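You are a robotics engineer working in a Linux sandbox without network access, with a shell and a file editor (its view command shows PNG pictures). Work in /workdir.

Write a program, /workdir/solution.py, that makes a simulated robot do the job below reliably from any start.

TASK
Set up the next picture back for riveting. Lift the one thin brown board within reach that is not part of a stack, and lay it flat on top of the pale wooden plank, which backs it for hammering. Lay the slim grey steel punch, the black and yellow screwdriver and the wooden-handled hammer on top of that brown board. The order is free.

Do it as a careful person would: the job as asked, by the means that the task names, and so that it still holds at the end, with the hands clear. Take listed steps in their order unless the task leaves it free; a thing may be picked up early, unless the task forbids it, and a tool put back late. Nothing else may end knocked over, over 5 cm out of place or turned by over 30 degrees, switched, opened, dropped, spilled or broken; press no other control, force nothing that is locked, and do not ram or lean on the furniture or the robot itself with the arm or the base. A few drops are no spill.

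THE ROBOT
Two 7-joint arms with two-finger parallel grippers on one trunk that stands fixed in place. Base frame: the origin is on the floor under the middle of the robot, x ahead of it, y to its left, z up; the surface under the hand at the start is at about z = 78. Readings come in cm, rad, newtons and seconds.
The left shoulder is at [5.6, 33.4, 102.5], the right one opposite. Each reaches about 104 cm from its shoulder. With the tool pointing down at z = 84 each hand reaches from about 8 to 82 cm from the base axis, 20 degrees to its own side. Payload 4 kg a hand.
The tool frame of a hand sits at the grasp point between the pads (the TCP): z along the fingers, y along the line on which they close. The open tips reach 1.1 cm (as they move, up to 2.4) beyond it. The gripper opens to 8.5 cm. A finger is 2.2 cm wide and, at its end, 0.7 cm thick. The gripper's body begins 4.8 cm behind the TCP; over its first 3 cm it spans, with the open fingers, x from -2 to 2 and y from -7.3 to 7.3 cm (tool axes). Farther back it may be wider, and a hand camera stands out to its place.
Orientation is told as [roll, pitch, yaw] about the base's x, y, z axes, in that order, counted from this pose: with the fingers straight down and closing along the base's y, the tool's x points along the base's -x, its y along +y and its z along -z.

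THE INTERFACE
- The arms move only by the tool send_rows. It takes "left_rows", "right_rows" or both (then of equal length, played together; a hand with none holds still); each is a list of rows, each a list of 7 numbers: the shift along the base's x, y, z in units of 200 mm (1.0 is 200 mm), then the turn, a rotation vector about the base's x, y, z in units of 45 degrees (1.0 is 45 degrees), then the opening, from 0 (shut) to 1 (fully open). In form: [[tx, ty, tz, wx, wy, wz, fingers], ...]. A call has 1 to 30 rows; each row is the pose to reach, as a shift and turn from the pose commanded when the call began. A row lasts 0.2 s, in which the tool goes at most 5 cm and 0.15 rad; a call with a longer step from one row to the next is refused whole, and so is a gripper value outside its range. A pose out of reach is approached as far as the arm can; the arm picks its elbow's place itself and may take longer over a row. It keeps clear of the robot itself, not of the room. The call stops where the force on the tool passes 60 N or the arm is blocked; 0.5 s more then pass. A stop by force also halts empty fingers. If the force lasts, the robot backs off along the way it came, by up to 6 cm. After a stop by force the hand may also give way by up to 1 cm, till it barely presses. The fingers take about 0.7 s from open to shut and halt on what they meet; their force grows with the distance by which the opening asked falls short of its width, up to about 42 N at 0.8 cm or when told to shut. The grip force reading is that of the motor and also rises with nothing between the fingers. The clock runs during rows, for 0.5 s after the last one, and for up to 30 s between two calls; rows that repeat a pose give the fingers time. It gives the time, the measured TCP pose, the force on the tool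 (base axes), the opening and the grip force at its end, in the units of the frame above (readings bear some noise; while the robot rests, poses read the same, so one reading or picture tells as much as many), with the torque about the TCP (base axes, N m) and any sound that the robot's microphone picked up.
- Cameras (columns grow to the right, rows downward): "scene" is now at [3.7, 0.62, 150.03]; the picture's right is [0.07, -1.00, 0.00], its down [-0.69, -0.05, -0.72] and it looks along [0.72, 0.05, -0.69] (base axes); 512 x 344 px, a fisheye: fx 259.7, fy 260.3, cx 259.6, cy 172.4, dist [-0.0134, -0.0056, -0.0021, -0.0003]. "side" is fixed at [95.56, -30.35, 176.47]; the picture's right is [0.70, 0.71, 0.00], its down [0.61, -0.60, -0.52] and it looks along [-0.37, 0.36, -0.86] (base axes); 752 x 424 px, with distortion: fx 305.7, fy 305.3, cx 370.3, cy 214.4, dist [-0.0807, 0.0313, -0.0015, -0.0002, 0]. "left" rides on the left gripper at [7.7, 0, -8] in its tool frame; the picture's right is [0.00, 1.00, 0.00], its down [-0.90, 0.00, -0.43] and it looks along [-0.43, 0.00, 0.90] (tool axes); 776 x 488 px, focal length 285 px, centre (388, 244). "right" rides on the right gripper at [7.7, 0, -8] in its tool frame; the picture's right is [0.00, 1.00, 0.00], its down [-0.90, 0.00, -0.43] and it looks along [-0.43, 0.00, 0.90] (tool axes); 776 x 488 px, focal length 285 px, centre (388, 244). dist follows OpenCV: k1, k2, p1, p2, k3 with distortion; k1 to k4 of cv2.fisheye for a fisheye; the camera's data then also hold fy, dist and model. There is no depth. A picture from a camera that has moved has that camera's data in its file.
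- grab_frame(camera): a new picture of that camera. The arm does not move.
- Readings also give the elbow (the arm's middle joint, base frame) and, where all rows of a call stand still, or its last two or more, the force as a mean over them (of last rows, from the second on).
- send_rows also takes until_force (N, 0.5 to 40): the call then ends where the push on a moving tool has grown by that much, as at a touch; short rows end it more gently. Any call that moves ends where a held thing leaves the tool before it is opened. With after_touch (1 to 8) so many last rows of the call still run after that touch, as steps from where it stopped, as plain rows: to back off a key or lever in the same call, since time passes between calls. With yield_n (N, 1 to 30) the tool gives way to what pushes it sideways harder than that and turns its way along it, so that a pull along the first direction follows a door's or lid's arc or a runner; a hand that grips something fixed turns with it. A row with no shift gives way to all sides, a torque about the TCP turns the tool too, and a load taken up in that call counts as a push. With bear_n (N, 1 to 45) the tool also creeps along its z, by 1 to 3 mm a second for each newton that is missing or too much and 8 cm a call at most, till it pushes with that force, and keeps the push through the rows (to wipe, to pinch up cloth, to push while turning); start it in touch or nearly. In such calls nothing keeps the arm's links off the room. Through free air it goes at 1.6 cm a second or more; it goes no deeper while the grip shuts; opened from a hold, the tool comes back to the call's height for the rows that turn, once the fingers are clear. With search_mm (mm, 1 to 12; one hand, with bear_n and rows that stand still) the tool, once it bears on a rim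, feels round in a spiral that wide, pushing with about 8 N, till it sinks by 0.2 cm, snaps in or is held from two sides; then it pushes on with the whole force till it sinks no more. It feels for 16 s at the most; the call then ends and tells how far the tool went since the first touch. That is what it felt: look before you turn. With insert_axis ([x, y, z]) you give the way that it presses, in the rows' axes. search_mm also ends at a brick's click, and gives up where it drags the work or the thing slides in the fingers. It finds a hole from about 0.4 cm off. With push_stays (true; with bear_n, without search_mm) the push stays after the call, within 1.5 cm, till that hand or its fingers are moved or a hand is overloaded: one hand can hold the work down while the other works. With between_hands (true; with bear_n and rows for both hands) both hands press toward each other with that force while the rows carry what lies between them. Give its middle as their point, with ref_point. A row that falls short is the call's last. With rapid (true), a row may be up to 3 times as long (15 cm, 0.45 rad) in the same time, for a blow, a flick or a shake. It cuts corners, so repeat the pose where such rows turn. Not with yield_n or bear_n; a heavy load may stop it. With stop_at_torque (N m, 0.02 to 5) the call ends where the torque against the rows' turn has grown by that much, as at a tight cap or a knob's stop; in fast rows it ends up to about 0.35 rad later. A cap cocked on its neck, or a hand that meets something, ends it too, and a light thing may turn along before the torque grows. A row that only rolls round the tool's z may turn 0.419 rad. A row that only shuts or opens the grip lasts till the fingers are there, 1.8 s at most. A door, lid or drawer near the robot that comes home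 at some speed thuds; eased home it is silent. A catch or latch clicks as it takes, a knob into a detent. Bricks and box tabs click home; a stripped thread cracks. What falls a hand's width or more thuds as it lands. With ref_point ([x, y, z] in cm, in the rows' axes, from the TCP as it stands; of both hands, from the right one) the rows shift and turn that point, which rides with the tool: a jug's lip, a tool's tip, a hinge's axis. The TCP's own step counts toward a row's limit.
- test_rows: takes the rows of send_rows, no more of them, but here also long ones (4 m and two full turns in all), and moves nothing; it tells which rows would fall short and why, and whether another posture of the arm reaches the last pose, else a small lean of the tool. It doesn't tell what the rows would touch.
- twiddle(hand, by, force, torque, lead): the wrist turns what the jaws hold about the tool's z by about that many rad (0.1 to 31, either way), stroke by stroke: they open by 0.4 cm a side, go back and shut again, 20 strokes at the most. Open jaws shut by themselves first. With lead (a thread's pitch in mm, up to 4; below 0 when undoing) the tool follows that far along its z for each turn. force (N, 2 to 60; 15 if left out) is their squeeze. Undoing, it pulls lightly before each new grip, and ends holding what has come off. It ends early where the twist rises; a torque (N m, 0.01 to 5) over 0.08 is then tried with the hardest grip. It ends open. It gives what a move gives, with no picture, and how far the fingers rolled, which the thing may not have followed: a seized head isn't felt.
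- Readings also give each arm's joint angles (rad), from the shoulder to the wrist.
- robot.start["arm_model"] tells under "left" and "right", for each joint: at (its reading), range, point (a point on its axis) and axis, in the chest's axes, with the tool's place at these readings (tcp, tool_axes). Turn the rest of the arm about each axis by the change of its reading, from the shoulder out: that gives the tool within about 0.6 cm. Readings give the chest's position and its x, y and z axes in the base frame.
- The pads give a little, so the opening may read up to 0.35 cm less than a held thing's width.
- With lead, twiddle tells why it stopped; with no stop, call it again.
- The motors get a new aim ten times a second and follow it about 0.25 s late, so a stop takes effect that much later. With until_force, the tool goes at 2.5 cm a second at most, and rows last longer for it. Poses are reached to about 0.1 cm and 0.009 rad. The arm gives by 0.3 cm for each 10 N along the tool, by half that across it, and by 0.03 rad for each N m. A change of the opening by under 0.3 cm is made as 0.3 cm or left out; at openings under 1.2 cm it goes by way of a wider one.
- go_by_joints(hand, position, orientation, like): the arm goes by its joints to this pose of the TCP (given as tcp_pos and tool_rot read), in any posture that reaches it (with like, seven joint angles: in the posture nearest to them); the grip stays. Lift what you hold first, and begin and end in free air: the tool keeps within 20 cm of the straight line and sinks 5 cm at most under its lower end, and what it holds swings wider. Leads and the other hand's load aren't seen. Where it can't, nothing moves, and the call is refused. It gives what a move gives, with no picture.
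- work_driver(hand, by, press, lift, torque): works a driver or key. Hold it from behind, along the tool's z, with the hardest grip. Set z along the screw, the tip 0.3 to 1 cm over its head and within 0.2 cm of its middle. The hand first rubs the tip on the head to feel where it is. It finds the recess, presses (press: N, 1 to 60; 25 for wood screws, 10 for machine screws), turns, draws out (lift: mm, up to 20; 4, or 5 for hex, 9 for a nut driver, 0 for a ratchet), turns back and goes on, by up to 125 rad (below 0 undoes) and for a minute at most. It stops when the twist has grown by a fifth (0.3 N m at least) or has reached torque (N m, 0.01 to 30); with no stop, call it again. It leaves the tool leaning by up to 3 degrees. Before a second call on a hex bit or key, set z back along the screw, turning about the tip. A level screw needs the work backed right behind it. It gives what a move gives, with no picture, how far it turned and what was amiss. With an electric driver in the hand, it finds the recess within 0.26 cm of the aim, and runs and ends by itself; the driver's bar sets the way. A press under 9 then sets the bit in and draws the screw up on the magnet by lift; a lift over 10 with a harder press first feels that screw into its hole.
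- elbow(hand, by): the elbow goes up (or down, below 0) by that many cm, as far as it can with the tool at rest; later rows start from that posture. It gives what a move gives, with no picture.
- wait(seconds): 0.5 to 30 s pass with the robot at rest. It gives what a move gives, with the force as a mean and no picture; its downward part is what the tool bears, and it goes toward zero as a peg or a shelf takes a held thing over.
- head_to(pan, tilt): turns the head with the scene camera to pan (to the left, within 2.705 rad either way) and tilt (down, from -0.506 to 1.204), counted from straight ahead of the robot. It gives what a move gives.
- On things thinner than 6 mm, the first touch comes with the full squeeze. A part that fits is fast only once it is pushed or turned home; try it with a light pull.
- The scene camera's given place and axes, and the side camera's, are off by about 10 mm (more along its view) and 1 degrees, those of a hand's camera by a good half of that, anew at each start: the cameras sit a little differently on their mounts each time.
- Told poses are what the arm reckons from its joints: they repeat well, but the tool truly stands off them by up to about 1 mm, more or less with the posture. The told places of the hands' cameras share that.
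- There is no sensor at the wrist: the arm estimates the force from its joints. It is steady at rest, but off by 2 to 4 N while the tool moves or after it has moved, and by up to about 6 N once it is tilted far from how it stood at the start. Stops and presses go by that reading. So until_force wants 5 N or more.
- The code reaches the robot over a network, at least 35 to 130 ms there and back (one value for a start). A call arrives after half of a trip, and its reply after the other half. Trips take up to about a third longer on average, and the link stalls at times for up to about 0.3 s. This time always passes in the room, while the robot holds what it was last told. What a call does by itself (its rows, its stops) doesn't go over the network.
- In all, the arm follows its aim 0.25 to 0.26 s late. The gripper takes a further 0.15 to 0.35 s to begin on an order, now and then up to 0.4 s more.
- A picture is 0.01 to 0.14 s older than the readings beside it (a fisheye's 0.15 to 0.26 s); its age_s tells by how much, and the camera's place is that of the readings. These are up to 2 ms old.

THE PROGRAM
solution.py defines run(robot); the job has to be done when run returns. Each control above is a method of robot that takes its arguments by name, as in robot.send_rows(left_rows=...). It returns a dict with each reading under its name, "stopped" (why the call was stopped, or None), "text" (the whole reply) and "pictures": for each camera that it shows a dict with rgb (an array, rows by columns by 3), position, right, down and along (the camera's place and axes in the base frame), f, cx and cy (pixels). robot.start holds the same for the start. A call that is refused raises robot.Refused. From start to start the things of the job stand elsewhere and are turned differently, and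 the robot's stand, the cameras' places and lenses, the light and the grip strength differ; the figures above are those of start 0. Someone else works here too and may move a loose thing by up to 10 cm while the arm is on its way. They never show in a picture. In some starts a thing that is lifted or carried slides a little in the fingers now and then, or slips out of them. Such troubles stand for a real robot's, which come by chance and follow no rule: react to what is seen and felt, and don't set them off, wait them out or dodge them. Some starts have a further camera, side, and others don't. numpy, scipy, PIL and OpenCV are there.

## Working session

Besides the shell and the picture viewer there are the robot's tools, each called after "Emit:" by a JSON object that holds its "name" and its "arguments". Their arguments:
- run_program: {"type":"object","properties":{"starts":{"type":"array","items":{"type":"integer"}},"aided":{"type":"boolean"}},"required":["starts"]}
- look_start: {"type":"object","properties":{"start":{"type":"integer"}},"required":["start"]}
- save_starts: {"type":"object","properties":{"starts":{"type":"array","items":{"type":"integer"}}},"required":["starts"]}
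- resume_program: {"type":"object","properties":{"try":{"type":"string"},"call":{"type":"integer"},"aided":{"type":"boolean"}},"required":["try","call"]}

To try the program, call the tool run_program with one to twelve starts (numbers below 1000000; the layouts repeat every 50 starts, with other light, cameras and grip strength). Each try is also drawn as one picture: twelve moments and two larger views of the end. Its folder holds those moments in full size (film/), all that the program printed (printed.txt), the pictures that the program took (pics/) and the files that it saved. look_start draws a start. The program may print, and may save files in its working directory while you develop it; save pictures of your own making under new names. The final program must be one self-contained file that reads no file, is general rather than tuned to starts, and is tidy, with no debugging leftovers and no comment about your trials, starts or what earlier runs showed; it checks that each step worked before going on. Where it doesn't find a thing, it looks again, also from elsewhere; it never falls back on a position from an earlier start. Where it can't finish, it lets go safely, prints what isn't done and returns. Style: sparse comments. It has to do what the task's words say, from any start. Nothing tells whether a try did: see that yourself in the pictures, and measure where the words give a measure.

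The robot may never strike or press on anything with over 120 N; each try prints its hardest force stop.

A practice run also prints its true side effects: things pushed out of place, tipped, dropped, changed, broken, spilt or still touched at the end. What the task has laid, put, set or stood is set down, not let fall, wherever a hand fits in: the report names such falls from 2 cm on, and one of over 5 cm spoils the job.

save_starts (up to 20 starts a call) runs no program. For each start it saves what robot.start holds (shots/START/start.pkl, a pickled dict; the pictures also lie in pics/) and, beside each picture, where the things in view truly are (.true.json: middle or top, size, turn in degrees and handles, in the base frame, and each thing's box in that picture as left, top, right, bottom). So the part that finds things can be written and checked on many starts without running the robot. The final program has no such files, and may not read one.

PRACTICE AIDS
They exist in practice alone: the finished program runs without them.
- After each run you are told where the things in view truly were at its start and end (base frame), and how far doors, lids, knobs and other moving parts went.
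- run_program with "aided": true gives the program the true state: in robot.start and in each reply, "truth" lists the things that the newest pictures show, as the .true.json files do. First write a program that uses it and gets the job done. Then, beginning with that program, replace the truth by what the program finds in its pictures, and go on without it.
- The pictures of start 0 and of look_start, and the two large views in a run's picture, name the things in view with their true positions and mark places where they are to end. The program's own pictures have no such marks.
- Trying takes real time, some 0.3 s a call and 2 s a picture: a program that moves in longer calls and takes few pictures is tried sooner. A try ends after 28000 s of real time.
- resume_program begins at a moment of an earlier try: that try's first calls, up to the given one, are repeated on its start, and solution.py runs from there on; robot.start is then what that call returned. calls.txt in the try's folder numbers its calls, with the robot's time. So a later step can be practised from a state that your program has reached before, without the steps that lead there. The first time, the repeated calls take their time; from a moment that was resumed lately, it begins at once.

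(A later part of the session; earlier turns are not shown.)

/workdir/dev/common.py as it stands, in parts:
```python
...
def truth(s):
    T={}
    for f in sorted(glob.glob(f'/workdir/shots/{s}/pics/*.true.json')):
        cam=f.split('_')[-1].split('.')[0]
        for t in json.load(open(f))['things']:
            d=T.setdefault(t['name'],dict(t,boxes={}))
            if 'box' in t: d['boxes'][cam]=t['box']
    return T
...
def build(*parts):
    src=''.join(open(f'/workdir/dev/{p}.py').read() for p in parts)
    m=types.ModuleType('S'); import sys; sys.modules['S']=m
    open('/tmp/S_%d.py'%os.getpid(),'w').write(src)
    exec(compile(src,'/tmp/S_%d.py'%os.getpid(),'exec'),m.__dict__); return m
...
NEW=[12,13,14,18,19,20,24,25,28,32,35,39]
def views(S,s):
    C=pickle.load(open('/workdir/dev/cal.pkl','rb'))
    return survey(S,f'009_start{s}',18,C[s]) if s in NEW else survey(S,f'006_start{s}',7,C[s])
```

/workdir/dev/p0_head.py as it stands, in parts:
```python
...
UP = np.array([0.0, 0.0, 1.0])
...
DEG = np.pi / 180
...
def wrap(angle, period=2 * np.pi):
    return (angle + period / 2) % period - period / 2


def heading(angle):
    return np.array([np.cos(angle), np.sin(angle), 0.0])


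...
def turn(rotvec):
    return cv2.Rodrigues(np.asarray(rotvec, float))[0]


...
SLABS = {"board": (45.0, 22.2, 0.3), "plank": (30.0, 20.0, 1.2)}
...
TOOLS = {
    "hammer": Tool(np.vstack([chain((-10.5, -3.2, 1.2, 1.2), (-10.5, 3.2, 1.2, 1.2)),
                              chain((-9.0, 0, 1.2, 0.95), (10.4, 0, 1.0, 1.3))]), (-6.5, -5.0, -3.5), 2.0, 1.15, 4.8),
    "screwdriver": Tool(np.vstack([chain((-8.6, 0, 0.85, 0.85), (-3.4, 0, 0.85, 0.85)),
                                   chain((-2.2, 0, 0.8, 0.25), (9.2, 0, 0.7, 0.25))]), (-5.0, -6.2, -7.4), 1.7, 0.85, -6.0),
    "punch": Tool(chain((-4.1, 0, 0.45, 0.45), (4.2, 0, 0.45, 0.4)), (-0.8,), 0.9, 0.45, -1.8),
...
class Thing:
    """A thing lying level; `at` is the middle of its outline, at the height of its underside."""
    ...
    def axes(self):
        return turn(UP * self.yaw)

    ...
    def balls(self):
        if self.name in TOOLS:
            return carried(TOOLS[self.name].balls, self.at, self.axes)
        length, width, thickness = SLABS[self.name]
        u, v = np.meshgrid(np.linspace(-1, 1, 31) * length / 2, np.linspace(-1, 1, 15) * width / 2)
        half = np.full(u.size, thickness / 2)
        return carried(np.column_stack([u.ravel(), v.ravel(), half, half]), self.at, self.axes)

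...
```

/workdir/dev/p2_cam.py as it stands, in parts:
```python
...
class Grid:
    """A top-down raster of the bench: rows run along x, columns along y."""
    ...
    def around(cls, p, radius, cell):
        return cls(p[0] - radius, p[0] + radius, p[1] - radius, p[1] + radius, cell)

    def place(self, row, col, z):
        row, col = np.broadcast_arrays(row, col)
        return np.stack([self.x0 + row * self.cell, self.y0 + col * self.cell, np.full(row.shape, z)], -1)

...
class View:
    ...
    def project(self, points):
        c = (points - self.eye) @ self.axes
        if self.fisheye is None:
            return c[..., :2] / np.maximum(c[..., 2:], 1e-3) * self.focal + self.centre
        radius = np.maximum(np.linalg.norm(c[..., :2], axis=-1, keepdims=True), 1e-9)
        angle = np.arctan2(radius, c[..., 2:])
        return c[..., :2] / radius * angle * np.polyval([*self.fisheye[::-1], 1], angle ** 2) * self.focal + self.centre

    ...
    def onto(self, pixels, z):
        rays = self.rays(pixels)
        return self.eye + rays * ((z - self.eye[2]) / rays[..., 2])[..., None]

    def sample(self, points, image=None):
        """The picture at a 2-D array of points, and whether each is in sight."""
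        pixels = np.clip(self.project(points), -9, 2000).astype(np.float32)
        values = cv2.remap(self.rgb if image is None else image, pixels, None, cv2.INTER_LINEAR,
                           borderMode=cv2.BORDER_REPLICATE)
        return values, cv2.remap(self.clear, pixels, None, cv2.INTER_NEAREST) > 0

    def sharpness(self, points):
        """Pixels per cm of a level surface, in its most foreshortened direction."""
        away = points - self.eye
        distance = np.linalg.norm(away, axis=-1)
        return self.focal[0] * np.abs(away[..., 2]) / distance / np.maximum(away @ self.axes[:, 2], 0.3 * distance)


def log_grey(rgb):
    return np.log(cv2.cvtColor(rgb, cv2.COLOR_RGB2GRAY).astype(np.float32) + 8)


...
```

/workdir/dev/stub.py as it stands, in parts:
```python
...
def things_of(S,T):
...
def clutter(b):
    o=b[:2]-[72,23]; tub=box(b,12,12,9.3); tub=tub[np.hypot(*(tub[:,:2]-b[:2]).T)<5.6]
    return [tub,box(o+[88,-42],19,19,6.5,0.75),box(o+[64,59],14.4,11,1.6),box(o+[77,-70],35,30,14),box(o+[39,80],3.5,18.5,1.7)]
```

```bash
cd /workdir/dev && cat > p3b_slab.py <<'E'


# ---------------------------------------------------------------- finding the board and the plank

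def warmth(rgb):
    red, blue = rgb[..., 0].astype(np.float32), rgb[..., 2].astype(np.float32)
    return (red - blue) / (red + blue + 30)


def guess_slabs(name, views, heights):
    """Rough places of evenly warm-coloured rectangles of this slab's size, best first."""
    grid, (length, width, thickness) = Grid(10, 110, -50, 80, 1.0), SLABS[name]
    neutral = np.percentile(np.concatenate([warmth(v.rgb)[v.clear > 0][::50] for v in views]), 30)
    masks = []
    for view in views:
        grey = log_grey(view.rgb)
        rough = cv2.blur(np.abs(cv2.GaussianBlur(grey, (0, 0), 1.3) - cv2.GaussianBlur(grey, (0, 0), 3)), (7, 7))
        plain = rough < (0.009 if name == "board" else 0.03)
        masks.append(np.float32((warmth(cv2.blur(view.rgb, (5, 5))) > neutral + 0.1) & plain) * 2 - 1)
    offsets, guesses = Grid(-30, 31, -30, 31, 1.0).points(0.0), []
    for z in heights:
        points = grid.points(z + thickness)
        votes = [(value, ok * view.sharpness(points) ** 3) for view, mask in zip(views, masks)
                 for value, ok in [view.sample(points, mask)]]
        vote = np.float32(sum(v * w for v, w in votes) / (sum(w for _, w in votes) + 10))
        for yaw in np.arange(0, 180, 5) * DEG:
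            inset = Thing(name, np.zeros(3), yaw).inset(offsets)
            inside, ring = inset > 1, (inset < 0) & (inset > -3)
            score = cv2.filter2D(vote, -1, np.float32(inside / inside.sum() - ring / ring.sum()),
                                 borderType=cv2.BORDER_CONSTANT)
            row, col = np.unravel_index(score.argmax(), score.shape)
            guesses.append((score[row, col], Thing(name, grid.place(row, col, z), yaw)))
    return sorted(guesses, key=lambda g: -g[0])


def outline(name):
    """Points along a slab's top edge in its own frame, and their outward normals."""
    length, width, thickness = SLABS[name]
    points, normals = [], []
    for normal, reach, span in ((0, length, width), (np.pi, length, width), (np.pi / 2, width, length),
                                (-np.pi / 2, width, length)):
        for s in np.arange(1.5 - span / 2, span / 2 - 1, 1.2):
            points.append(heading(normal) * reach / 2 + heading(normal + np.pi / 2) * s + UP * thickness)
            normals.append(heading(normal))
    return np.array(points), np.array(normals)


def edge_marks(view, name, at, axes, reach):
    """Where a picture shows the slab's silhouette near its supposed one: (index, point, pixel, image normal)."""
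    points, normals = outline(name)
    facing = np.sum(((view.eye - at) @ axes - points) * normals, axis=1) > 0
    points = points - np.outer(facing, UP * SLABS[name][2])
    world, outward = at + points @ axes.T, normals @ axes.T
    pixels = view.project(world)
    run = view.project(world + np.cross(axes[:, 2], outward) * 0.2) - pixels
    across = run[:, ::-1] * [1, -1] / np.maximum(np.linalg.norm(run, axis=1, keepdims=True), 1e-9)
    scale = np.sum((view.project(world + outward * 0.2) - pixels) * across, axis=1) / 0.2
    across *= np.sign(scale)[:, None]
    steps = np.linspace(-1, 1, 61) * np.clip(np.abs(scale) * reach + 2, 3, 30)[:, None]
    probe = np.clip(pixels[:, None] + across[:, None] * steps[..., None], -9, 2000).astype(np.float32)
    warm = warmth(cv2.GaussianBlur(view.rgb, (0, 0), 1.2))
    fall = cv2.remap(warm, probe - np.float32(across[:, None]), None, cv2.INTER_LINEAR) \
        - cv2.remap(warm, probe + np.float32(across[:, None]), None, cv2.INTER_LINEAR)
    fall = ndimage.gaussian_filter1d(fall, 1.5, axis=1)
    best = fall.argmax(axis=1)
    index = np.arange(len(points))
    found = (cv2.remap(view.clear, probe, None, cv2.INTER_NEAREST).all(axis=1) & (fall[index, best] > 0.03)
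             & (best > 1) & (best < 59) & (np.abs(scale) > 0.8))
    return index[found], points[found], probe[index, best][found], across[found]


def edge_errors(view, marks, at, axes):
    _, points, pixels, across = marks
    return np.sum((view.project(at + points @ axes.T) - pixels) * across, axis=1)


def softened(errors):
    return np.sign(errors) * np.sqrt(np.log1p(errors ** 2))


def fit_slab(slab, views, free_height=False, reaches=(2.5, 1.2, 0.5)):
    """Fit a slab to its edges. Returns it, the share of its outline that was confirmed, and its tilt."""
    spread = np.array([3, 3, 2, 0.05, 0.05, 0.1]) * (1 if free_height else np.array([1, 1, 1e-3, 1e-3, 1e-3, 1]))
    pose = lambda x: (slab.at + x[:3], turn([x[3], x[4], 0]) @ turn(UP * (slab.yaw + x[5])))
    x = np.zeros(6)
    for reach in reaches:
        marks = [edge_marks(view, slab.name, *pose(x), reach) for view in views]
        errors = lambda x: np.concatenate([edge_errors(v, m, *pose(x)) for v, m in zip(views, marks)])
        x = least_squares(lambda x: np.r_[softened(errors(x) / (1.5 * reach)), x / spread], x, x_scale=spread,
                          max_nfev=25).x
    confirmed = np.unique(np.concatenate([m[0] for m in marks])[np.abs(errors(x)) < 1.3])
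    return Thing(slab.name, slab.at + x[:3], slab.yaw + x[5]), len(confirmed) / len(outline(slab.name)[0]), np.hypot(*x[3:5])
E
cat > slabtest.py <<'E'
from common import *
import time,sys,stub
S=build('p0_head','p1_arm','p2_cam','p3b_slab')
for s in list(range(12))+NEW:
    V=views(S,s); V=V[::2] if s in NEW else V; T=stub.things_of(S,truth(s)); t=time.time(); line='%2d'%s
    for n,H in (('board',np.arange(79,96,2.5)),('plank',[78.])):
        G=S.guess_slabs(n,V,H); g=G[0][1]
        other=max([sc for sc,h in G if np.linalg.norm((h.at-g.at)[:2])>8],default=0)
        f,sup,tilt=S.fit_slab(g,V,n=='board')
        line+=' | %.2f %.2f e%s %.1f sup %.2f tilt %.1f'%(G[0][0],other,f.at-T[n].at,S.wrap(f.yaw-T[n].yaw,np.pi)/S.DEG,sup,tilt/S.DEG)
    print(line,'%.1f'%(time.time()-t))
E
python slabtest.py
```

```text
 0 | 1.91 1.15 e[-0.1  -0.    0.11] 0.0 sup 0.80 tilt 0.5 | 1.77 0.00 e[-0.01 -0.07  0.  ] 0.8 sup 0.68 tilt 0.0 0.6
 1 | 1.90 1.07 e[-0.01  0.06  0.08] 0.0 sup 0.87 tilt 0.4 | 1.85 0.00 e[0.18 0.08 0.  ] 0.6 sup 0.70 tilt 0.0 0.5
 2 | 1.86 1.07 e[0.06 0.   0.1 ] 0.0 sup 0.79 tilt 0.6 | 1.89 0.00 e[0.01 0.03 0.  ] 0.3 sup 0.97 tilt 0.0 0.5
 3 | 1.89 1.04 e[-0.02 -0.01  0.04] -0.0 sup 0.75 tilt 0.3 | 1.94 0.00 e[-0.12  0.11  0.  ] 0.3 sup 0.75 tilt 0.0 0.5
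 4 | 1.88 0.99 e[0.02 0.   0.18] -0.0 sup 0.83 tilt 0.7 | 1.93 0.90 e[ 2.36  0.25 -0.  ] -6.2 sup 0.41 tilt 0.0 0.6
 5 | 1.91 0.90 e[-0.09  0.04  0.13] 0.1 sup 0.87 tilt 0.6 | 1.88 0.00 e[-0.07  0.01  0.  ] 1.6 sup 0.68 tilt 0.0 0.5
 6 | 1.91 1.19 e[-0.09 -0.04  0.2 ] 0.1 sup 0.83 tilt 0.7 | 1.81 0.00 e[0.26 0.22 0.  ] 0.3 sup 0.54 tilt 0.0 0.5
 7 | 1.89 1.04 e[0.03 0.07 0.13] -0.0 sup 0.84 tilt 0.7 | 1.82 0.00 e[0.24 0.17 0.  ] 0.5 sup 0.62 tilt 0.0 0.5
 8 | 1.91 1.15 e[-0.05  0.02  0.15] 0.1 sup 0.86 tilt 0.5 | 1.77 0.00 e[0.19 0.09 0.  ] -0.5 sup 0.61 tilt 0.0 0.5
 9 | 1.87 1.04 e[-0.08  0.05  0.12] 0.1 sup 0.79 tilt 0.6 | 1.79 0.00 e[0.12 0.1  0.  ] -0.3 sup 0.78 tilt 0.0 0.5
10 | 1.91 1.16 e[-0.04 -0.2   0.11] -0.1 sup 0.86 tilt 0.5 | 1.90 0.00 e[0.03 0.08 0.  ] -0.8 sup 0.68 tilt 0.0 0.5
11 | 1.90 1.13 e[-0.09 -0.09  0.22] -0.0 sup 0.85 tilt 0.6 | 1.91 0.88 e[0.   0.11 0.  ] -0.4 sup 0.64 tilt 0.0 0.5
12 | 1.91 1.07 e[-0.14 -0.05  0.11] 0.0 sup 0.81 tilt 0.2 | 1.98 0.00 e[0.04 0.05 0.  ] -0.2 sup 0.70 tilt 0.0 0.6
13 | 1.91 1.10 e[-0.13 -0.11  0.15] 0.1 sup 0.80 tilt 0.6 | 1.93 0.00 e[-0.29 -0.1   0.  ] 0.1 sup 0.75 tilt 0.0 0.6
14 | 1.90 1.04 e[-0.06  0.19  0.23] 0.2 sup 0.84 tilt 0.6 | 1.82 0.00 e[0.1  0.43 0.  ] -0.0 sup 0.80 tilt 0.0 0.6
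18 | 1.91 1.14 e[-0.03  0.02  0.16] -0.2 sup 0.75 tilt 0.9 | 1.94 0.00 e[-0.14  0.08  0.  ] -0.4 sup 0.89 tilt 0.0 0.6
19 | 1.91 1.09 e[ 0.09 -0.09  0.13] -0.1 sup 0.79 tilt 0.4 | 1.93 0.00 e[0.19 0.04 0.  ] 0.1 sup 0.84 tilt 0.0 0.6
20 | 1.91 0.95 e[-0.19  0.01  0.12] 0.2 sup 0.80 tilt 0.5 | 1.86 0.00 e[-0.18  0.03  0.  ] -0.5 sup 1.00 tilt 0.0 0.6
24 | 1.91 1.13 e[-0.08 -0.1   0.13] -0.1 sup 0.85 tilt 0.3 | 1.92 0.00 e[0.12 0.08 0.  ] -0.1 sup 0.66 tilt 0.0 0.6
25 | 1.91 1.10 e[-0.02 -0.12  0.1 ] -0.0 sup 0.81 tilt 0.4 | 1.98 0.00 e[0.02 0.02 0.  ] 0.9 sup 0.72 tilt 0.0 0.6
28 | 1.91 1.10 e[-0.08  0.16  0.18] 0.1 sup 0.82 tilt 0.4 | 1.96 0.00 e[0.15 0.18 0.  ] 0.4 sup 0.72 tilt 0.0 0.6
32 | 1.91 1.11 e[-0.04 -0.08  0.16] -0.0 sup 0.78 tilt 0.5 | 1.97 0.00 e[-0.03  0.12  0.  ] 0.3 sup 0.92 tilt 0.0 0.6
35 | 1.90 1.13 e[ 0.04 -0.01  0.13] -0.0 sup 0.86 tilt 0.4 | 1.94 0.00 e[ 0.29 -0.01  0.  ] -0.0 sup 0.50 tilt 0.0 0.6
39 | 1.92 1.09 e[-0.02 -0.09  0.11] 0.0 sup 0.86 tilt 0.2 | 1.94 0.99 e[ 0.25 -0.01  0.  ] -0.3 sup 0.54 tilt 0.0 0.6
```

```bash
cd /workdir/dev && cat > slabvis.py <<'E'
from common import *
import time,sys,stub
S=build('p0_head','p1_arm','p2_cam','p3b_slab')
ims=[]
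for s,idx in ((4,(1,2,3)),(35,(2,4,6)),(39,(2,4,6))):
    V=views(S,s); T=stub.things_of(S,truth(s)); p=T['plank']
    g=S.guess_slabs('plank',V,[78.])[0][1]; print(g,p)
    for i in idx:
        v=V[i]; m=S.edge_marks(v,'plank',p.at,p.axes,1.2); im=cv2.resize(v.rgb[...,::-1],None,fx=1.6,fy=1.6)
        for a,b in zip(v.project(p.at+m[1]@p.axes.T),m[2]):
            cv2.circle(im,tuple(np.int32((a+.5)*1.6)),1,(0,255,0),-1); cv2.circle(im,tuple(np.int32((b+.5)*1.6)),1,(0,0,255),-1)
        c=np.int32(v.project(p.at)*1.6); im=cv2.copyMakeBorder(im,400,400,400,400,0); c=np.clip(c,-100,1200)+400; ims.append(im[c[1]-190:c[1]+190,c[0]-250:c[0]+250])
cv2.imwrite('a.png',np.vstack([np.hstack(ims[i:i+3]) for i in range(0,9,3)]))
E
python slabvis.py
```

```text
Thing(name='plank', at=array([42., 15., 78.]), yaw=np.float64(1.5707963267948966)) Thing(name='plank', at=array([41.9, 14.5, 78. ]), yaw=1.6929693744344996)
Thing(name='plank', at=array([35., 36., 78.]), yaw=np.float64(1.8325957145940461)) Thing(name='plank', at=array([34.8, 36.3, 78. ]), yaw=-1.3264502315156905)
Thing(name='plank', at=array([37., 43., 78.]), yaw=np.float64(1.5707963267948966)) Thing(name='plank', at=array([36.6, 43. , 78. ]), yaw=-1.5882496193148399)
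```

View /workdir/dev/a.png

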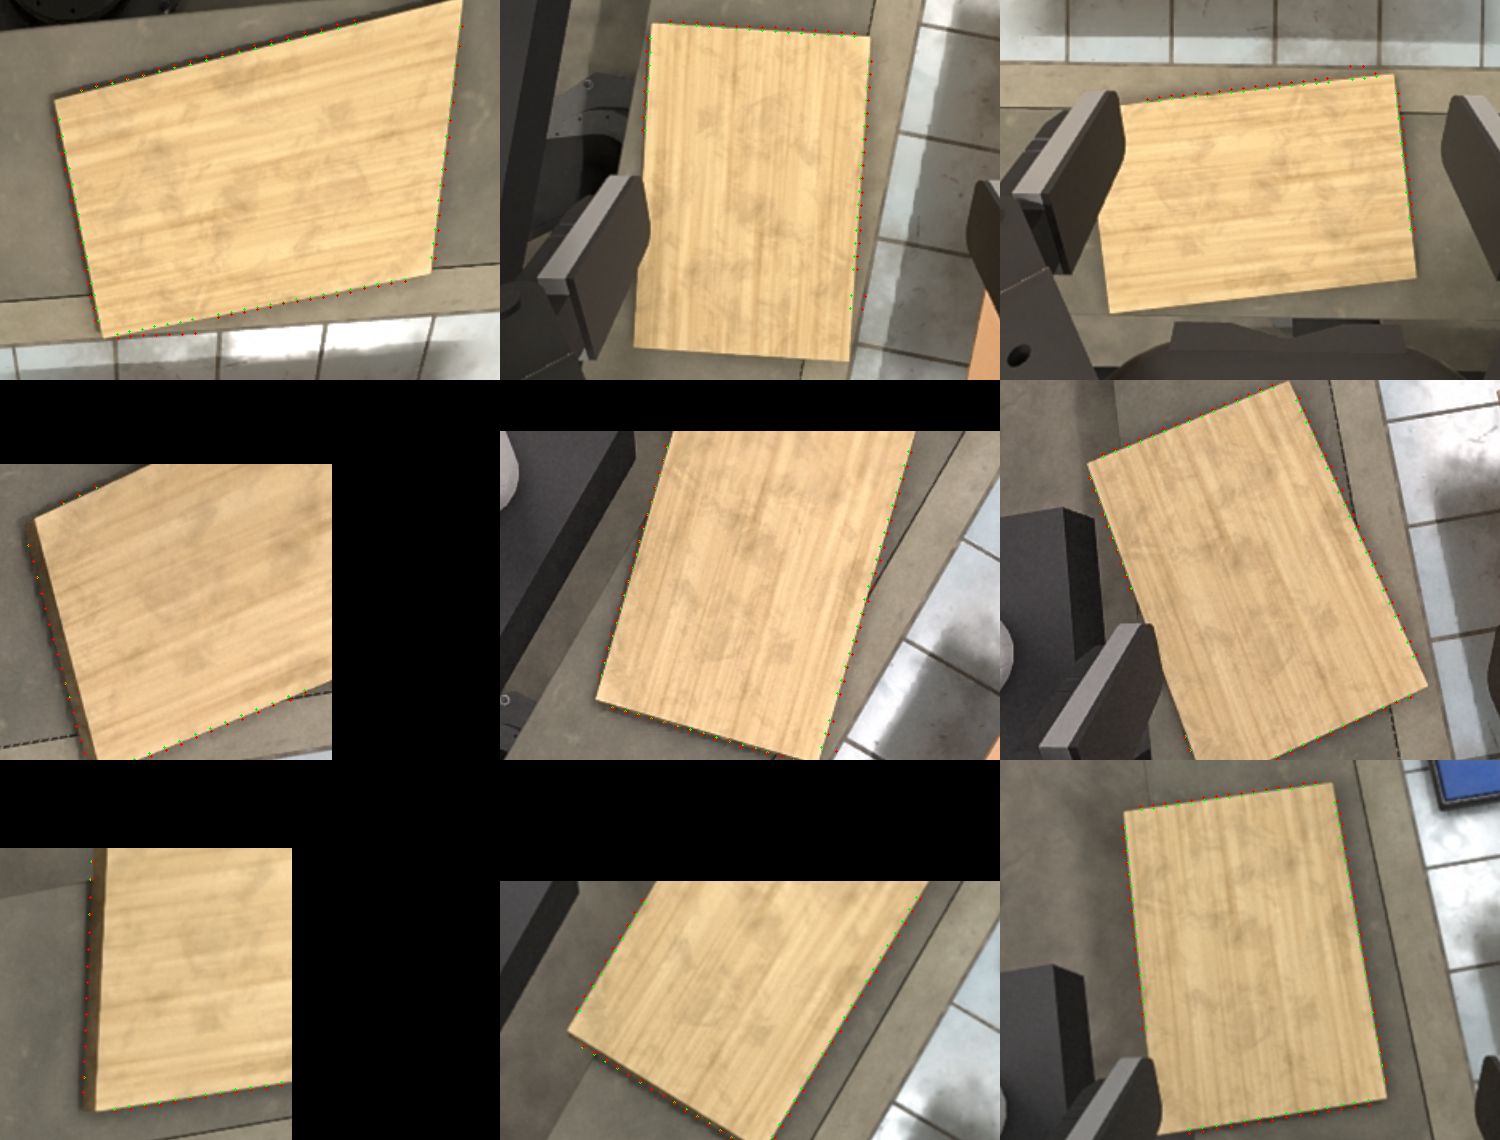

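```bash
cd /workdir/dev && python - <<'E'
s=open('p3b_slab.py').read()
s=s.replace('''    facing = np.sum(((view.eye - at) @ axes - points) * normals, axis=1) > 0
    points = points - np.outer(facing, UP * SLABS[name][2])
''','')
s=s.replace('''    warm = warmth(cv2.GaussianBlur(view.rgb, (0, 0), 1.2))
    fall = cv2.remap(warm, probe - np.float32(across[:, None]), None, cv2.INTER_LINEAR) \\
        - cv2.remap(warm, probe + np.float32(across[:, None]), None, cv2.INTER_LINEAR)
    fall = ndimage.gaussian_filter1d(fall, 1.5, axis=1)
''','''    red = cv2.GaussianBlur(np.float32(view.rgb @ [1.0, 0.0, -0.8]), (0, 0), 1.2)
    inner, outer = (cv2.remap(red, probe + np.float32(across[:, None] * k), None, cv2.INTER_LINEAR) for k in (-1, 1))
    fall = ndimage.gaussian_filter1d(inner - outer, 1.5, axis=1)
''').replace("(fall[index, best] > 0.03)","(fall[index, best] > 5)").replace("inset > 1, (inset < 0) & (inset > -3)","inset > 0, (inset < 0) & (inset > -3)")
s=s.replace("Where a picture shows the slab's silhouette near its supposed one","Where a picture shows a slab's edges near the supposed ones")
open('p3b_slab.py','w').write(s)
E
python slabtest.py | awk '{print}' | cut -c1-140 | sed -n '1,24p' | awk -F'|' '{print $1 "|" substr($2,12,45) "|" substr($3,1,50)}' | sed -n '1~2p;5p'
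cat > p3c_tool.py <<'E'


# ---------------------------------------------------------------- finding the tools

WARM, DARK, ODD, SEEN = range(4)


def beside(u0, u1, v0, v1):
    return [(u0, u1, v0, v1), (u0, u1, -v1, -v0)]


# Each cue says that a feature is stronger in the first boxes than in the second, by about the given amount.
# A box is (from, to) along the tool and (from, to) across it.
CUES = {
    "hammer": [
        *[(WARM, [(u, u + 5.2, -0.7, 0.7)], beside(u, u + 5.2, 1.5, 2.6), 0.5) for u in (-9.2, -4.0, 1.2, 6.4)],
        (WARM, [(9.5, 11.6, -0.8, 0.8)], [(12.0, 14.0, -0.8, 0.8)], 0.5),
        (WARM, [(-9.2, -7.0, -0.7, 0.7)], [(-11.3, -9.6, -0.8, 0.8)], 0.5),
        (ODD, beside(-11.2, -9.8, 1.2, 3.4), beside(-8.0, -6.0, 2.0, 4.0), 0.3),
        (ODD, beside(-11.2, -9.8, 1.2, 3.4), [(-15.5, -13.5, -3.5, 3.5)], 0.3)],
    "screwdriver": [
        *[(ODD, beside(u, u + 3.2, 0.2, 0.75), beside(u, u + 3.2, 1.6, 2.4), 0.4) for u in (-9.3, -6.1)],
        (ODD, [(-9.3, -7.8, -0.7, 0.7)], [(-11.4, -9.9, -0.7, 0.7)], 0.4),
        (DARK, [(-4.2, -3.0, -0.6, 0.6)], beside(-1.8, 1.0, 0.4, 1.0), 0.4),
        (WARM, [(-8.8, -4.7, -0.8, 0.8)], [(-4.2, -3.1, -0.6, 0.6), (-11.4, -9.9, -0.7, 0.7)], 0.25),
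        (WARM, [(-2.9, -2.1, -0.4, 0.4)], [(-4.2, -3.1, -0.6, 0.6), (-1.4, 1.0, -0.4, 0.4)], 0.25),
        (ODD, [(-1.5, 9.0, -0.25, 0.25)], beside(-1.5, 9.0, 0.7, 1.3), 0.2)],
    "punch": [
        *[(ODD, beside(u, u + 2.1, 0.15, 0.45), beside(u, u + 2.1, 0.9, 1.5), 0.25) for u in (-4.3, -2.2, -0.1)],
        (ODD, [(2.0, 4.0, -0.25, 0.25)], beside(2.0, 4.0, 0.7, 1.3), 0.25),
        (ODD, [(-4.4, -2.0, -0.4, 0.4)], [(-7.4, -5.0, -0.4, 0.4)], 0.25),
        (ODD, [(1.2, 3.6, -0.3, 0.3)], [(5.0, 7.4, -0.3, 0.3)], 0.25),
        (WARM, [(-4.0, 2.0, -3.0, 3.0)], [(-4.0, 2.0, -0.4, 0.4)], -0.3)],
}


def features(view, grid, z):
    """How each spot stands out from its surroundings: warmer, darker, either way, and whether it is in sight."""
    rgb, seen = view.sample(grid.points(z))
    ground = cv2.medianBlur(rgb, int(4.5 / grid.cell) * 2 + 1)
    warm, dark = (warmth(rgb) - warmth(ground)) / 0.22, (log_grey(ground) - log_grey(rgb)) / 0.6
    return np.tanh(np.dstack([warm, dark, np.hypot(warm, dark), np.full(seen.shape, 9, np.float32)])) * seen[..., None]


def match_tool(name, view, around, radius, yaws, cell):
    """The best places for a tool within `radius` of a point, for each yaw, as (score, thing)."""
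    pad, long = 16.0, 2.5 * cell
    grid = Grid.around(around, radius + pad, cell)
    image = features(view, grid, around[2] + TOOLS[name].axis_height * 1.2)
    nu, nv, mu, mv = (int(n) for n in (radius / long, radius / cell, pad / long, 4.5 / cell))
    matches = []
    for yaw in yaws:
        steps = turn(UP * yaw)[:2, :2] * [long, cell]
        origin = around[:2] - steps @ [nu + mu, nv + mv]
        warp = np.column_stack([steps, origin - [grid.x0, grid.y0]])[::-1][:, [1, 0, 2]] / cell
        turned = cv2.warpAffine(image, warp, (2 * (nv + mv) + 1, 2 * (nu + mu) + 1), flags=cv2.WARP_INVERSE_MAP | 1)
        sums = cv2.split(cv2.integral(turned, sdepth=cv2.CV_32F))

        def mean(feature, box):
            u0, u1 = (int(round(mu + 0.5 + u / long)) for u in box[:2])
            v0, v1 = (int(round(mv + 0.5 + v / cell)) for v in box[2:])
            rows = [s[u1:u1 + 2 * nu + 1] - s[u0:u0 + 2 * nu + 1] for s in (sums[feature], sums[SEEN])]
            total, seen = (r[:, v1:v1 + 2 * nv + 1] - r[:, v0:v0 + 2 * nv + 1] for r in rows)
            return total / np.where(seen > 0.5 * (u1 - u0) * (v1 - v0), seen, np.float32(np.nan))

        cues = []
        for feature, inside, outside, amount in CUES[name]:
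            lead = (functools.reduce(np.fmin, [mean(feature, b) for b in inside])
                    - functools.reduce(np.fmax, [mean(feature, b) for b in outside]))
            cues.append(np.tanh(lead / amount) if amount > 0 else np.clip(2 - lead / amount * 2, -1, 1))
        cues = np.nan_to_num(cues, nan=0.3)
        score = 0.7 * cues.mean(axis=0) + 0.3 * cues.min(axis=0)
        for _ in range(3 if radius > 10 else 1):
            i, j = np.unravel_index(score.argmax(), score.shape)
            matches.append((score[i, j], Thing(name, np.r_[around[:2] + steps @ [i - nu, j - nv], around[2]], yaw)))
            score[max(0, i - 12):i + 12, max(0, j - 30):j + 30] = -1
    return sorted(matches, key=lambda m: -m[0])
E
cat > tooltest.py <<'E'
from common import *
import time,sys,stub
S=build('p0_head','p1_arm','p2_cam','p3b_slab','p3c_tool'); D=S.DEG
def one(s):
    V=views(S,s); V=V[::2] if s in NEW else V; T=stub.things_of(S,truth(s)); t=time.time(); line='%2d'%s
    for n in S.TOOLS:
        M=[]
        for k,v in enumerate(V):
            c=v.onto(v.centre-[0,50],78.)
            M+=[(sc,th,k) for sc,th in S.match_tool(n,v,c,26,np.arange(0,360,8 if n=='punch' else 6)*D,0.15 if n=='punch' else 0.2)[:30]]
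        M.sort(key=lambda m:-m[0])
        good=lambda th:np.linalg.norm(th.at-T[n].at)<2 and abs(S.wrap(th.yaw-T[n].yaw,np.pi if n=='punch' else 2*np.pi))<0.2
        g=[m for m in M if good(m[1])]; b=[m for m in M if np.linalg.norm(m[1].at-T[n].at)>5]
        line+=' | %s %.2f (%.2f at %3d %3d)%s'%(n[0],g[0][0] if g else -1,b[0][0],*b[0][1].at[:2],'' if good(M[0][1]) else ' BAD')
    return line+' %.0fs'%(time.time()-t)
from multiprocessing import Pool
cv2.setNumThreads(1)
with Pool(2) as p:
    for l in p.imap(one,list(map(int,sys.argv[1:])) or list(range(12))+NEW): print(l,flush=True)
E
python tooltest.py
```

```text
 0 |e[-0.01 -0.02 -0.  ] 0.0 sup 1.00 tilt 0.5 | 1.62 0.92 e[-0.04 -0.   -0.  ] 0.2 sup 1.00 tilt 
 2 |e[ 0.09 -0.03  0.03] 0.1 sup 1.00 tilt 0.6 | 1.67 0.00 e[ 0.1  -0.02 -0.  ] 0.2 sup 1.00 tilt 
 4 |e[ 0.09 -0.02  0.12] 0.0 sup 1.00 tilt 0.6 | 1.78 0.81 e[0.09 0.03 0.  ] 0.5 sup 1.00 tilt 0.0
 4 |e[ 0.09 -0.02  0.12] 0.0 sup 1.00 tilt 0.6 | 1.78 0.81 e[0.09 0.03 0.  ] 0.5 sup 1.00 tilt 0.0
 6 |e[ 0.03 -0.05  0.06] 0.0 sup 1.00 tilt 0.6 | 1.65 0.00 e[0.05 0.02 0.  ] 0.4 sup 0.92 tilt 0.0
 8 |e[ 0.05 -0.    0.03] 0.0 sup 1.00 tilt 0.4 | 1.52 0.00 e[ 0.07  0.03 -0.  ] 0.1 sup 1.00 tilt 
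10 |e[ 0.04 -0.17 -0.01] -0.1 sup 1.00 tilt 0.3 | 1.64 0.87 e[ 0.01 -0.09 -0.  ] -0.7 sup 0.93 tilt
12 |e[-0.09 -0.09  0.01] -0.0 sup 1.00 tilt 0.3 | 1.87 0.00 e[-0.04 -0.06  0.  ] -0.3 sup 1.00 tilt
14 |e[-0.    0.18  0.14] 0.1 sup 1.00 tilt 0.6 | 1.62 0.00 e[-0.    0.23  0.  ] -0.1 sup 1.00 tilt
19 |e[ 0.14 -0.09  0.03] -0.0 sup 1.00 tilt 0.4 | 1.67 0.00 e[ 0.19 -0.03  0.  ] 0.3 sup 1.00 tilt 
24 |e[-0.03 -0.09  0.06] 0.0 sup 1.00 tilt 0.4 | 1.67 0.00 e[ 0.01 -0.05  0.  ] 0.2 sup 1.00 tilt 
28 |e[-0.01  0.12  0.05] 0.1 sup 1.00 tilt 0.4 | 1.78 0.00 e[-0.01  0.17  0.  ] 0.2 sup 1.00 tilt 
35 |e[ 0.09 -0.04  0.04] 0.0 sup 1.00 tilt 0.5 | 1.66 0.00 e[ 0.11 -0.01 -0.  ] 0.0 sup 1.00 tilt 
 0 | h 0.81 (0.47 at  94  24) | s 0.94 (0.59 at  94 -19) | p 0.70 (0.88 at  99 -59) BAD 3s
 1 | h 0.86 (0.46 at  96   0) | s 0.82 (0.55 at  90 -16) | p 0.67 (0.94 at  28 -18) BAD 3s
 2 | h 0.85 (0.47 at  73  -4) | s 0.87 (0.64 at  79  -8) | p 0.75 (0.89 at  33  13) BAD 3s
 3 | h 0.72 (0.43 at  72 -21) | s 0.85 (0.52 at  73  19) | p 0.97 (0.94 at  33  14) 3s
 4 | h 0.78 (0.52 at  61 -14) | s 0.89 (0.58 at  29  19) | p 0.79 (0.91 at  29   6) BAD 3s
 5 | h 0.86 (0.53 at  43  27) | s 0.91 (0.56 at  91 -48) | p 0.75 (0.88 at  23  13) BAD 4s
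 6 | h 0.86 (0.50 at  46  -6) | s 0.88 (0.56 at  58  50) | p 0.92 (0.81 at  44   6) 3s
 7 | h 0.87 (0.49 at  45  29) | s 0.94 (0.55 at  43  27) | p 0.70 (0.84 at  99 -59) BAD 3s
 8 | h 0.86 (0.51 at  88 -14) | s 0.91 (0.56 at  58  51) | p 0.61 (0.84 at  41   5) BAD 3s
 9 | h 0.93 (0.47 at  73  11) | s 0.78 (0.54 at  71  15) | p 0.78 (0.86 at  33   9) BAD 3s
10 | h 0.65 (0.49 at  74 -10) | s 0.84 (0.56 at  58  50) | p 0.92 (0.82 at  95 -57) 3s
11 | h 0.86 (0.46 at  59  60) | s 0.89 (0.51 at  58  51) | p 0.66 (0.79 at  96 -57) BAD 3s
12 | h 0.90 (0.58 at  65 -20) | s 0.91 (0.66 at  66  53) | p 0.91 (0.85 at  59 -59) 4s
13 | h 0.50 (0.51 at  65   6) BAD | s 0.83 (0.61 at  66  53) | p 0.87 (0.87 at  51  16) 4s
14 | h -1.00 (0.47 at  47  31) BAD | s 0.78 (0.64 at  82 -19) | p 0.76 (0.84 at  50  12) BAD 4s
18 | h -1.00 (0.50 at  48  39) BAD | s 0.72 (0.61 at  66  53) | p 0.97 (0.88 at  45  10) 4s
19 | h 0.89 (0.49 at  49  38) | s 0.88 (0.65 at  66  53) | p 0.89 (0.89 at  57  34) 4s
20 | h 0.83 (0.51 at  89  -5) | s 0.82 (0.58 at  99 -50) | p 0.88 (0.89 at  57 -17) BAD 4s
24 | h -1.00 (0.52 at  68   5) BAD | s 0.90 (0.63 at  90 -42) | p 0.62 (0.95 at  23  -3) BAD 4s
25 | h 0.74 (0.46 at  43   0) | s 0.75 (0.59 at  66  53) | p 0.73 (0.85 at  66  64) BAD 4s
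28 | h 0.80 (0.50 at  57 -14) | s 0.79 (0.65 at  66  53) | p 0.78 (0.85 at  66  64) BAD 4s
32 | h 0.59 (0.48 at  59  10) | s 0.92 (0.65 at  66  53) | p 0.81 (0.89 at  88 -24) BAD 4s
35 | h 0.81 (0.46 at 124 -17) | s 0.88 (0.58 at  90 -42) | p 0.83 (0.95 at  23  -3) BAD 4s
39 | h 0.87 (0.49 at  61  -4) | s 0.94 (0.62 at  66  53) | p 0.61 (0.82 at  98  -8) BAD 4s
```

```bash
cd /workdir/dev && cat >> p3c_tool.py <<'E'


def refine_tool(thing, view, radius=0.8, swing=6):
    cell = 0.08 if thing.name == "punch" else 0.12
    yaws = thing.yaw + np.arange(-swing, swing + 0.1, 1.5) * DEG
    return match_tool(thing.name, view, thing.at, radius, yaws, cell)[0]


def sight_of(thing, view):
    """How sharply a view shows a thing, counting hidden parts as nothing."""
    points = thing.balls()[None, :, :3]
    return np.mean(view.sample(points)[1]) ** 4 * view.sharpness(thing.at)


def find_tools(name, views, z, possible, count=12):
    """Likely places of a tool, best first, as (score, thing); `possible` tells which places may count."""
    fine = name == "punch"
    matches = [m for view in views
               for m in match_tool(name, view, view.onto(view.centre - [0, 50], z), 27,
                                   np.arange(0, 360, 8 if fine else 6) * DEG, 0.15 if fine else 0.2)]
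    distinct = []
    for _, thing in sorted(matches, key=lambda m: -m[0]):
        if all(np.linalg.norm(thing.at - other.at) > 3 for other in distinct) and possible(thing):
            distinct.append(thing)
            if len(distinct) == count:
                break
    found = []
    for thing in distinct:
        best = sorted(views, key=lambda view: -sight_of(thing, view))[:3]
        fits = sorted((refine_tool(thing, view) for view in best if sight_of(thing, view) > 0.6 * sight_of(thing, best[0])),
                      key=lambda m: -m[0])
        found.append((np.mean([score for score, _ in fits[:2]]), fits[0][1]))
    return sorted(found, key=lambda m: -m[0])
E
cat > punchtest.py <<'E'
from common import *
import time,sys,stub
S=build('p0_head','p1_arm','p2_cam','p3b_slab','p3c_tool'); D=S.DEG
def crop(V,th):
    v=max(V,key=lambda v:S.sight_of(th,v)); a,b=np.meshgrid(np.arange(-8,8,0.08),np.arange(-2.4,2.4,0.08))
    return v.sample(th.at+np.stack([a,-b,0*a+.45],-1)@th.axes.T)[0].copy()
def one(s):
    V=views(S,s); V=V[::2] if s in NEW else V; T=stub.things_of(S,truth(s)); t=time.time()
    C=stub.clutter(T['board'].at); C=np.vstack(C+[T[n].balls() for n in('hammer','screwdriver')]); tree=S.cKDTree(C[:,:2])
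    def possible(th):
        b=th.balls(); return 22<th.at[0] and np.linalg.norm(th.at[:2]-[6,-33])<103 and T['plank'].inset(b).max()<-1 and tree.query(b[:,:2])[0].min()>1.5
    F=S.find_tools('punch',V,78.,possible); ims=[]
    for sc,th in F[:7]:
        im=crop(V,th); ok=np.linalg.norm(th.at-T['punch'].at)<2
        cv2.putText(im,'%d %.2f %d,%d'%(s,sc,*th.at[:2]),(2,11),0,0.4,(0,255,0) if ok else (255,0,0),1); ims.append(im)
    return np.hstack(ims),[i for i,(sc,th) in enumerate(F) if np.linalg.norm(th.at-T['punch'].at)<2],time.time()-t
from multiprocessing import Pool
cv2.setNumThreads(1)
with Pool(2) as p: R=p.map(one,list(range(12))+NEW)
print([r[1] for r in R],R[-1][2]); cv2.imwrite('a.png',np.vstack([r[0] for r in R])[...,::-1])
E
python punchtest.py
```

```text
[[4], [1], [1], [1], [3], [6], [0], [2], [], [2], [0], [2], [0], [0], [0], [0], [1], [0], [], [7], [1], [1], [0], []] 2.520829439163208
```

View /workdir/dev/a.png

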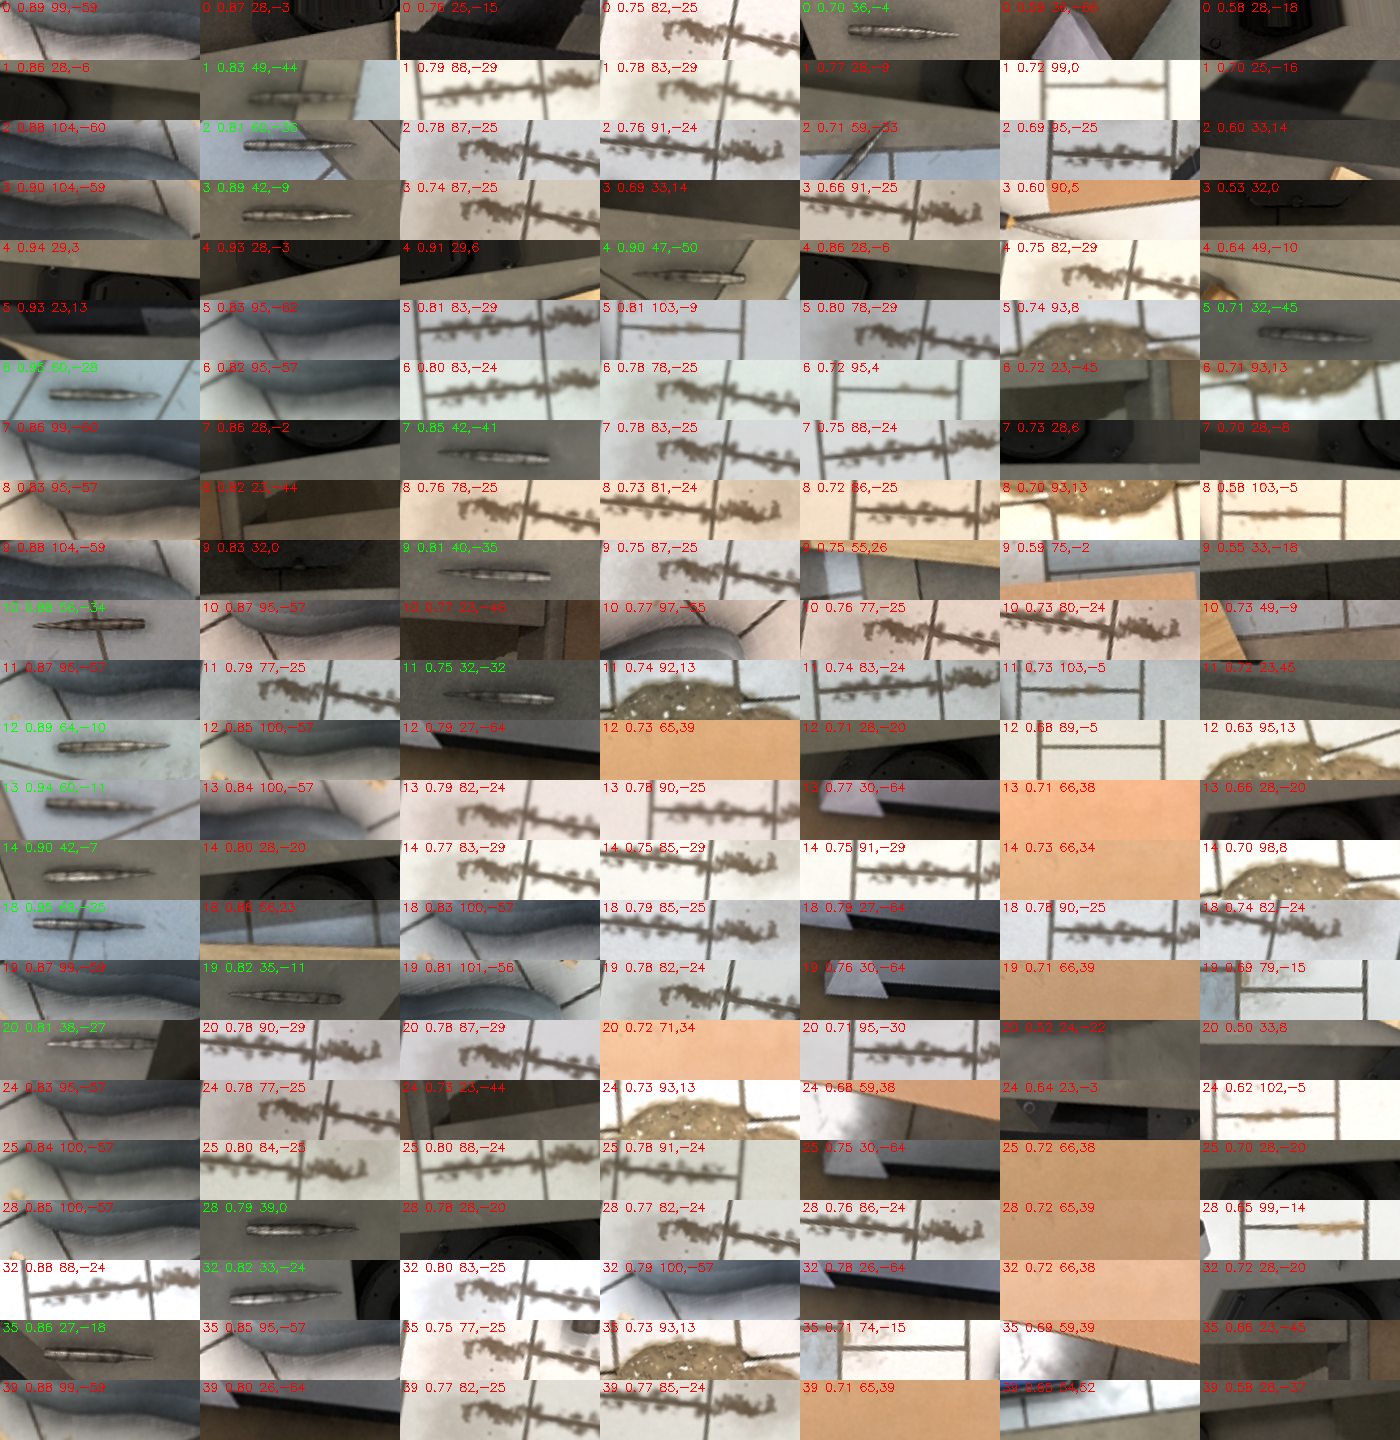

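```bash
cd /workdir/dev && python - <<'E'
s=open('p3c_tool.py').read()
s=s.replace("WARM, DARK, ODD, SEEN = range(4)","WARM, DARK, ODD, SEEN, LINED, ROUGH = range(6)")
i=s.index('    "punch": ['); j=s.index('def features')
s=s[:i]+'''    "punch": [
        *[(LINED, beside(u, u + 2.1, 0.2, 0.55), beside(u, u + 2.1, 1.0, 1.8), 1.0) for u in (-4.3, -2.2, -0.1)],
        (LINED, [(2.0, 4.0, -0.35, 0.35)], beside(2.0, 4.0, 0.8, 1.6), 1.0),
        (LINED, [(-4.3, -2.8, -0.5, 0.5)], [(-6.8, -5.2, -0.5, 0.5)], 1.0),
        (LINED, [(2.4, 4.0, -0.35, 0.35)], [(5.2, 6.8, -0.35, 0.35)], 1.0),
        (LINED, [(-4.0, 3.0, -0.5, 0.5)], [(-4.0, 3.0, -0.5, 0.5, ROUGH)], 1.0),
        (DARK, beside(-4.0, 2.0, 0.25, 0.6), beside(-4.0, 2.0, 1.2, 2.0), 0.15)],
}


'''+s[j:]
s=s.replace('''    return np.tanh(np.dstack([warm, dark, np.hypot(warm, dark), np.full(seen.shape, 9, np.float32)])) * seen[..., None]
''','''    marks = np.tanh(np.dstack([warm, dark, np.hypot(warm, dark), np.full(seen.shape, 9, np.float32)]))
    return marks * seen[..., None], cv2.GaussianBlur(log_grey(rgb), (0, 0), 0.09 / grid.cell)
''')
s=s.replace("image = features(","marks, grey = features(")
s=s.replace('''        turned = cv2.warpAffine(image, warp, (2 * (nv + mv) + 1, 2 * (nu + mu) + 1), flags=cv2.WARP_INVERSE_MAP | 1)
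        sums = cv2.split(cv2.integral(turned, sdepth=cv2.CV_32F))
''','''        turned, shade = (cv2.warpAffine(image, warp, (2 * (nv + mv) + 1, 2 * (nu + mu) + 1),
                                        flags=cv2.WARP_INVERSE_MAP | cv2.INTER_LINEAR) for image in (marks, grey))
        lined = np.abs(np.gradient(cv2.blur(shade, (1, int(0.5 / long) * 2 + 1)), cell, axis=1))
        rough = np.abs(np.gradient(shade, long, axis=0))
        layers = [*cv2.split(turned), *(np.log(cv2.blur(g, (3, 1)) + 0.06) * turned[..., SEEN] for g in (lined, rough))]
        sums = [cv2.integral(layer, sdepth=cv2.CV_32F) for layer in layers]
''')
s=s.replace("for v in box[2:])","for v in box[2:4])\n            feature = box[4] if len(box) > 4 else feature")
s=s.replace("cues.append(np.tanh(lead / amount) if amount > 0 else np.clip(2 - lead / amount * 2, -1, 1))","cues.append(np.tanh(lead / amount))")
open('p3c_tool.py','w').write(s)
E
python punchtest.py
```

```text
[[2], [], [2], [1], [], [], [5], [], [], [1], [0], [], [1], [], [1], [0], [5], [7], [], [], [], [2], [0], []] 3.3736138343811035
```

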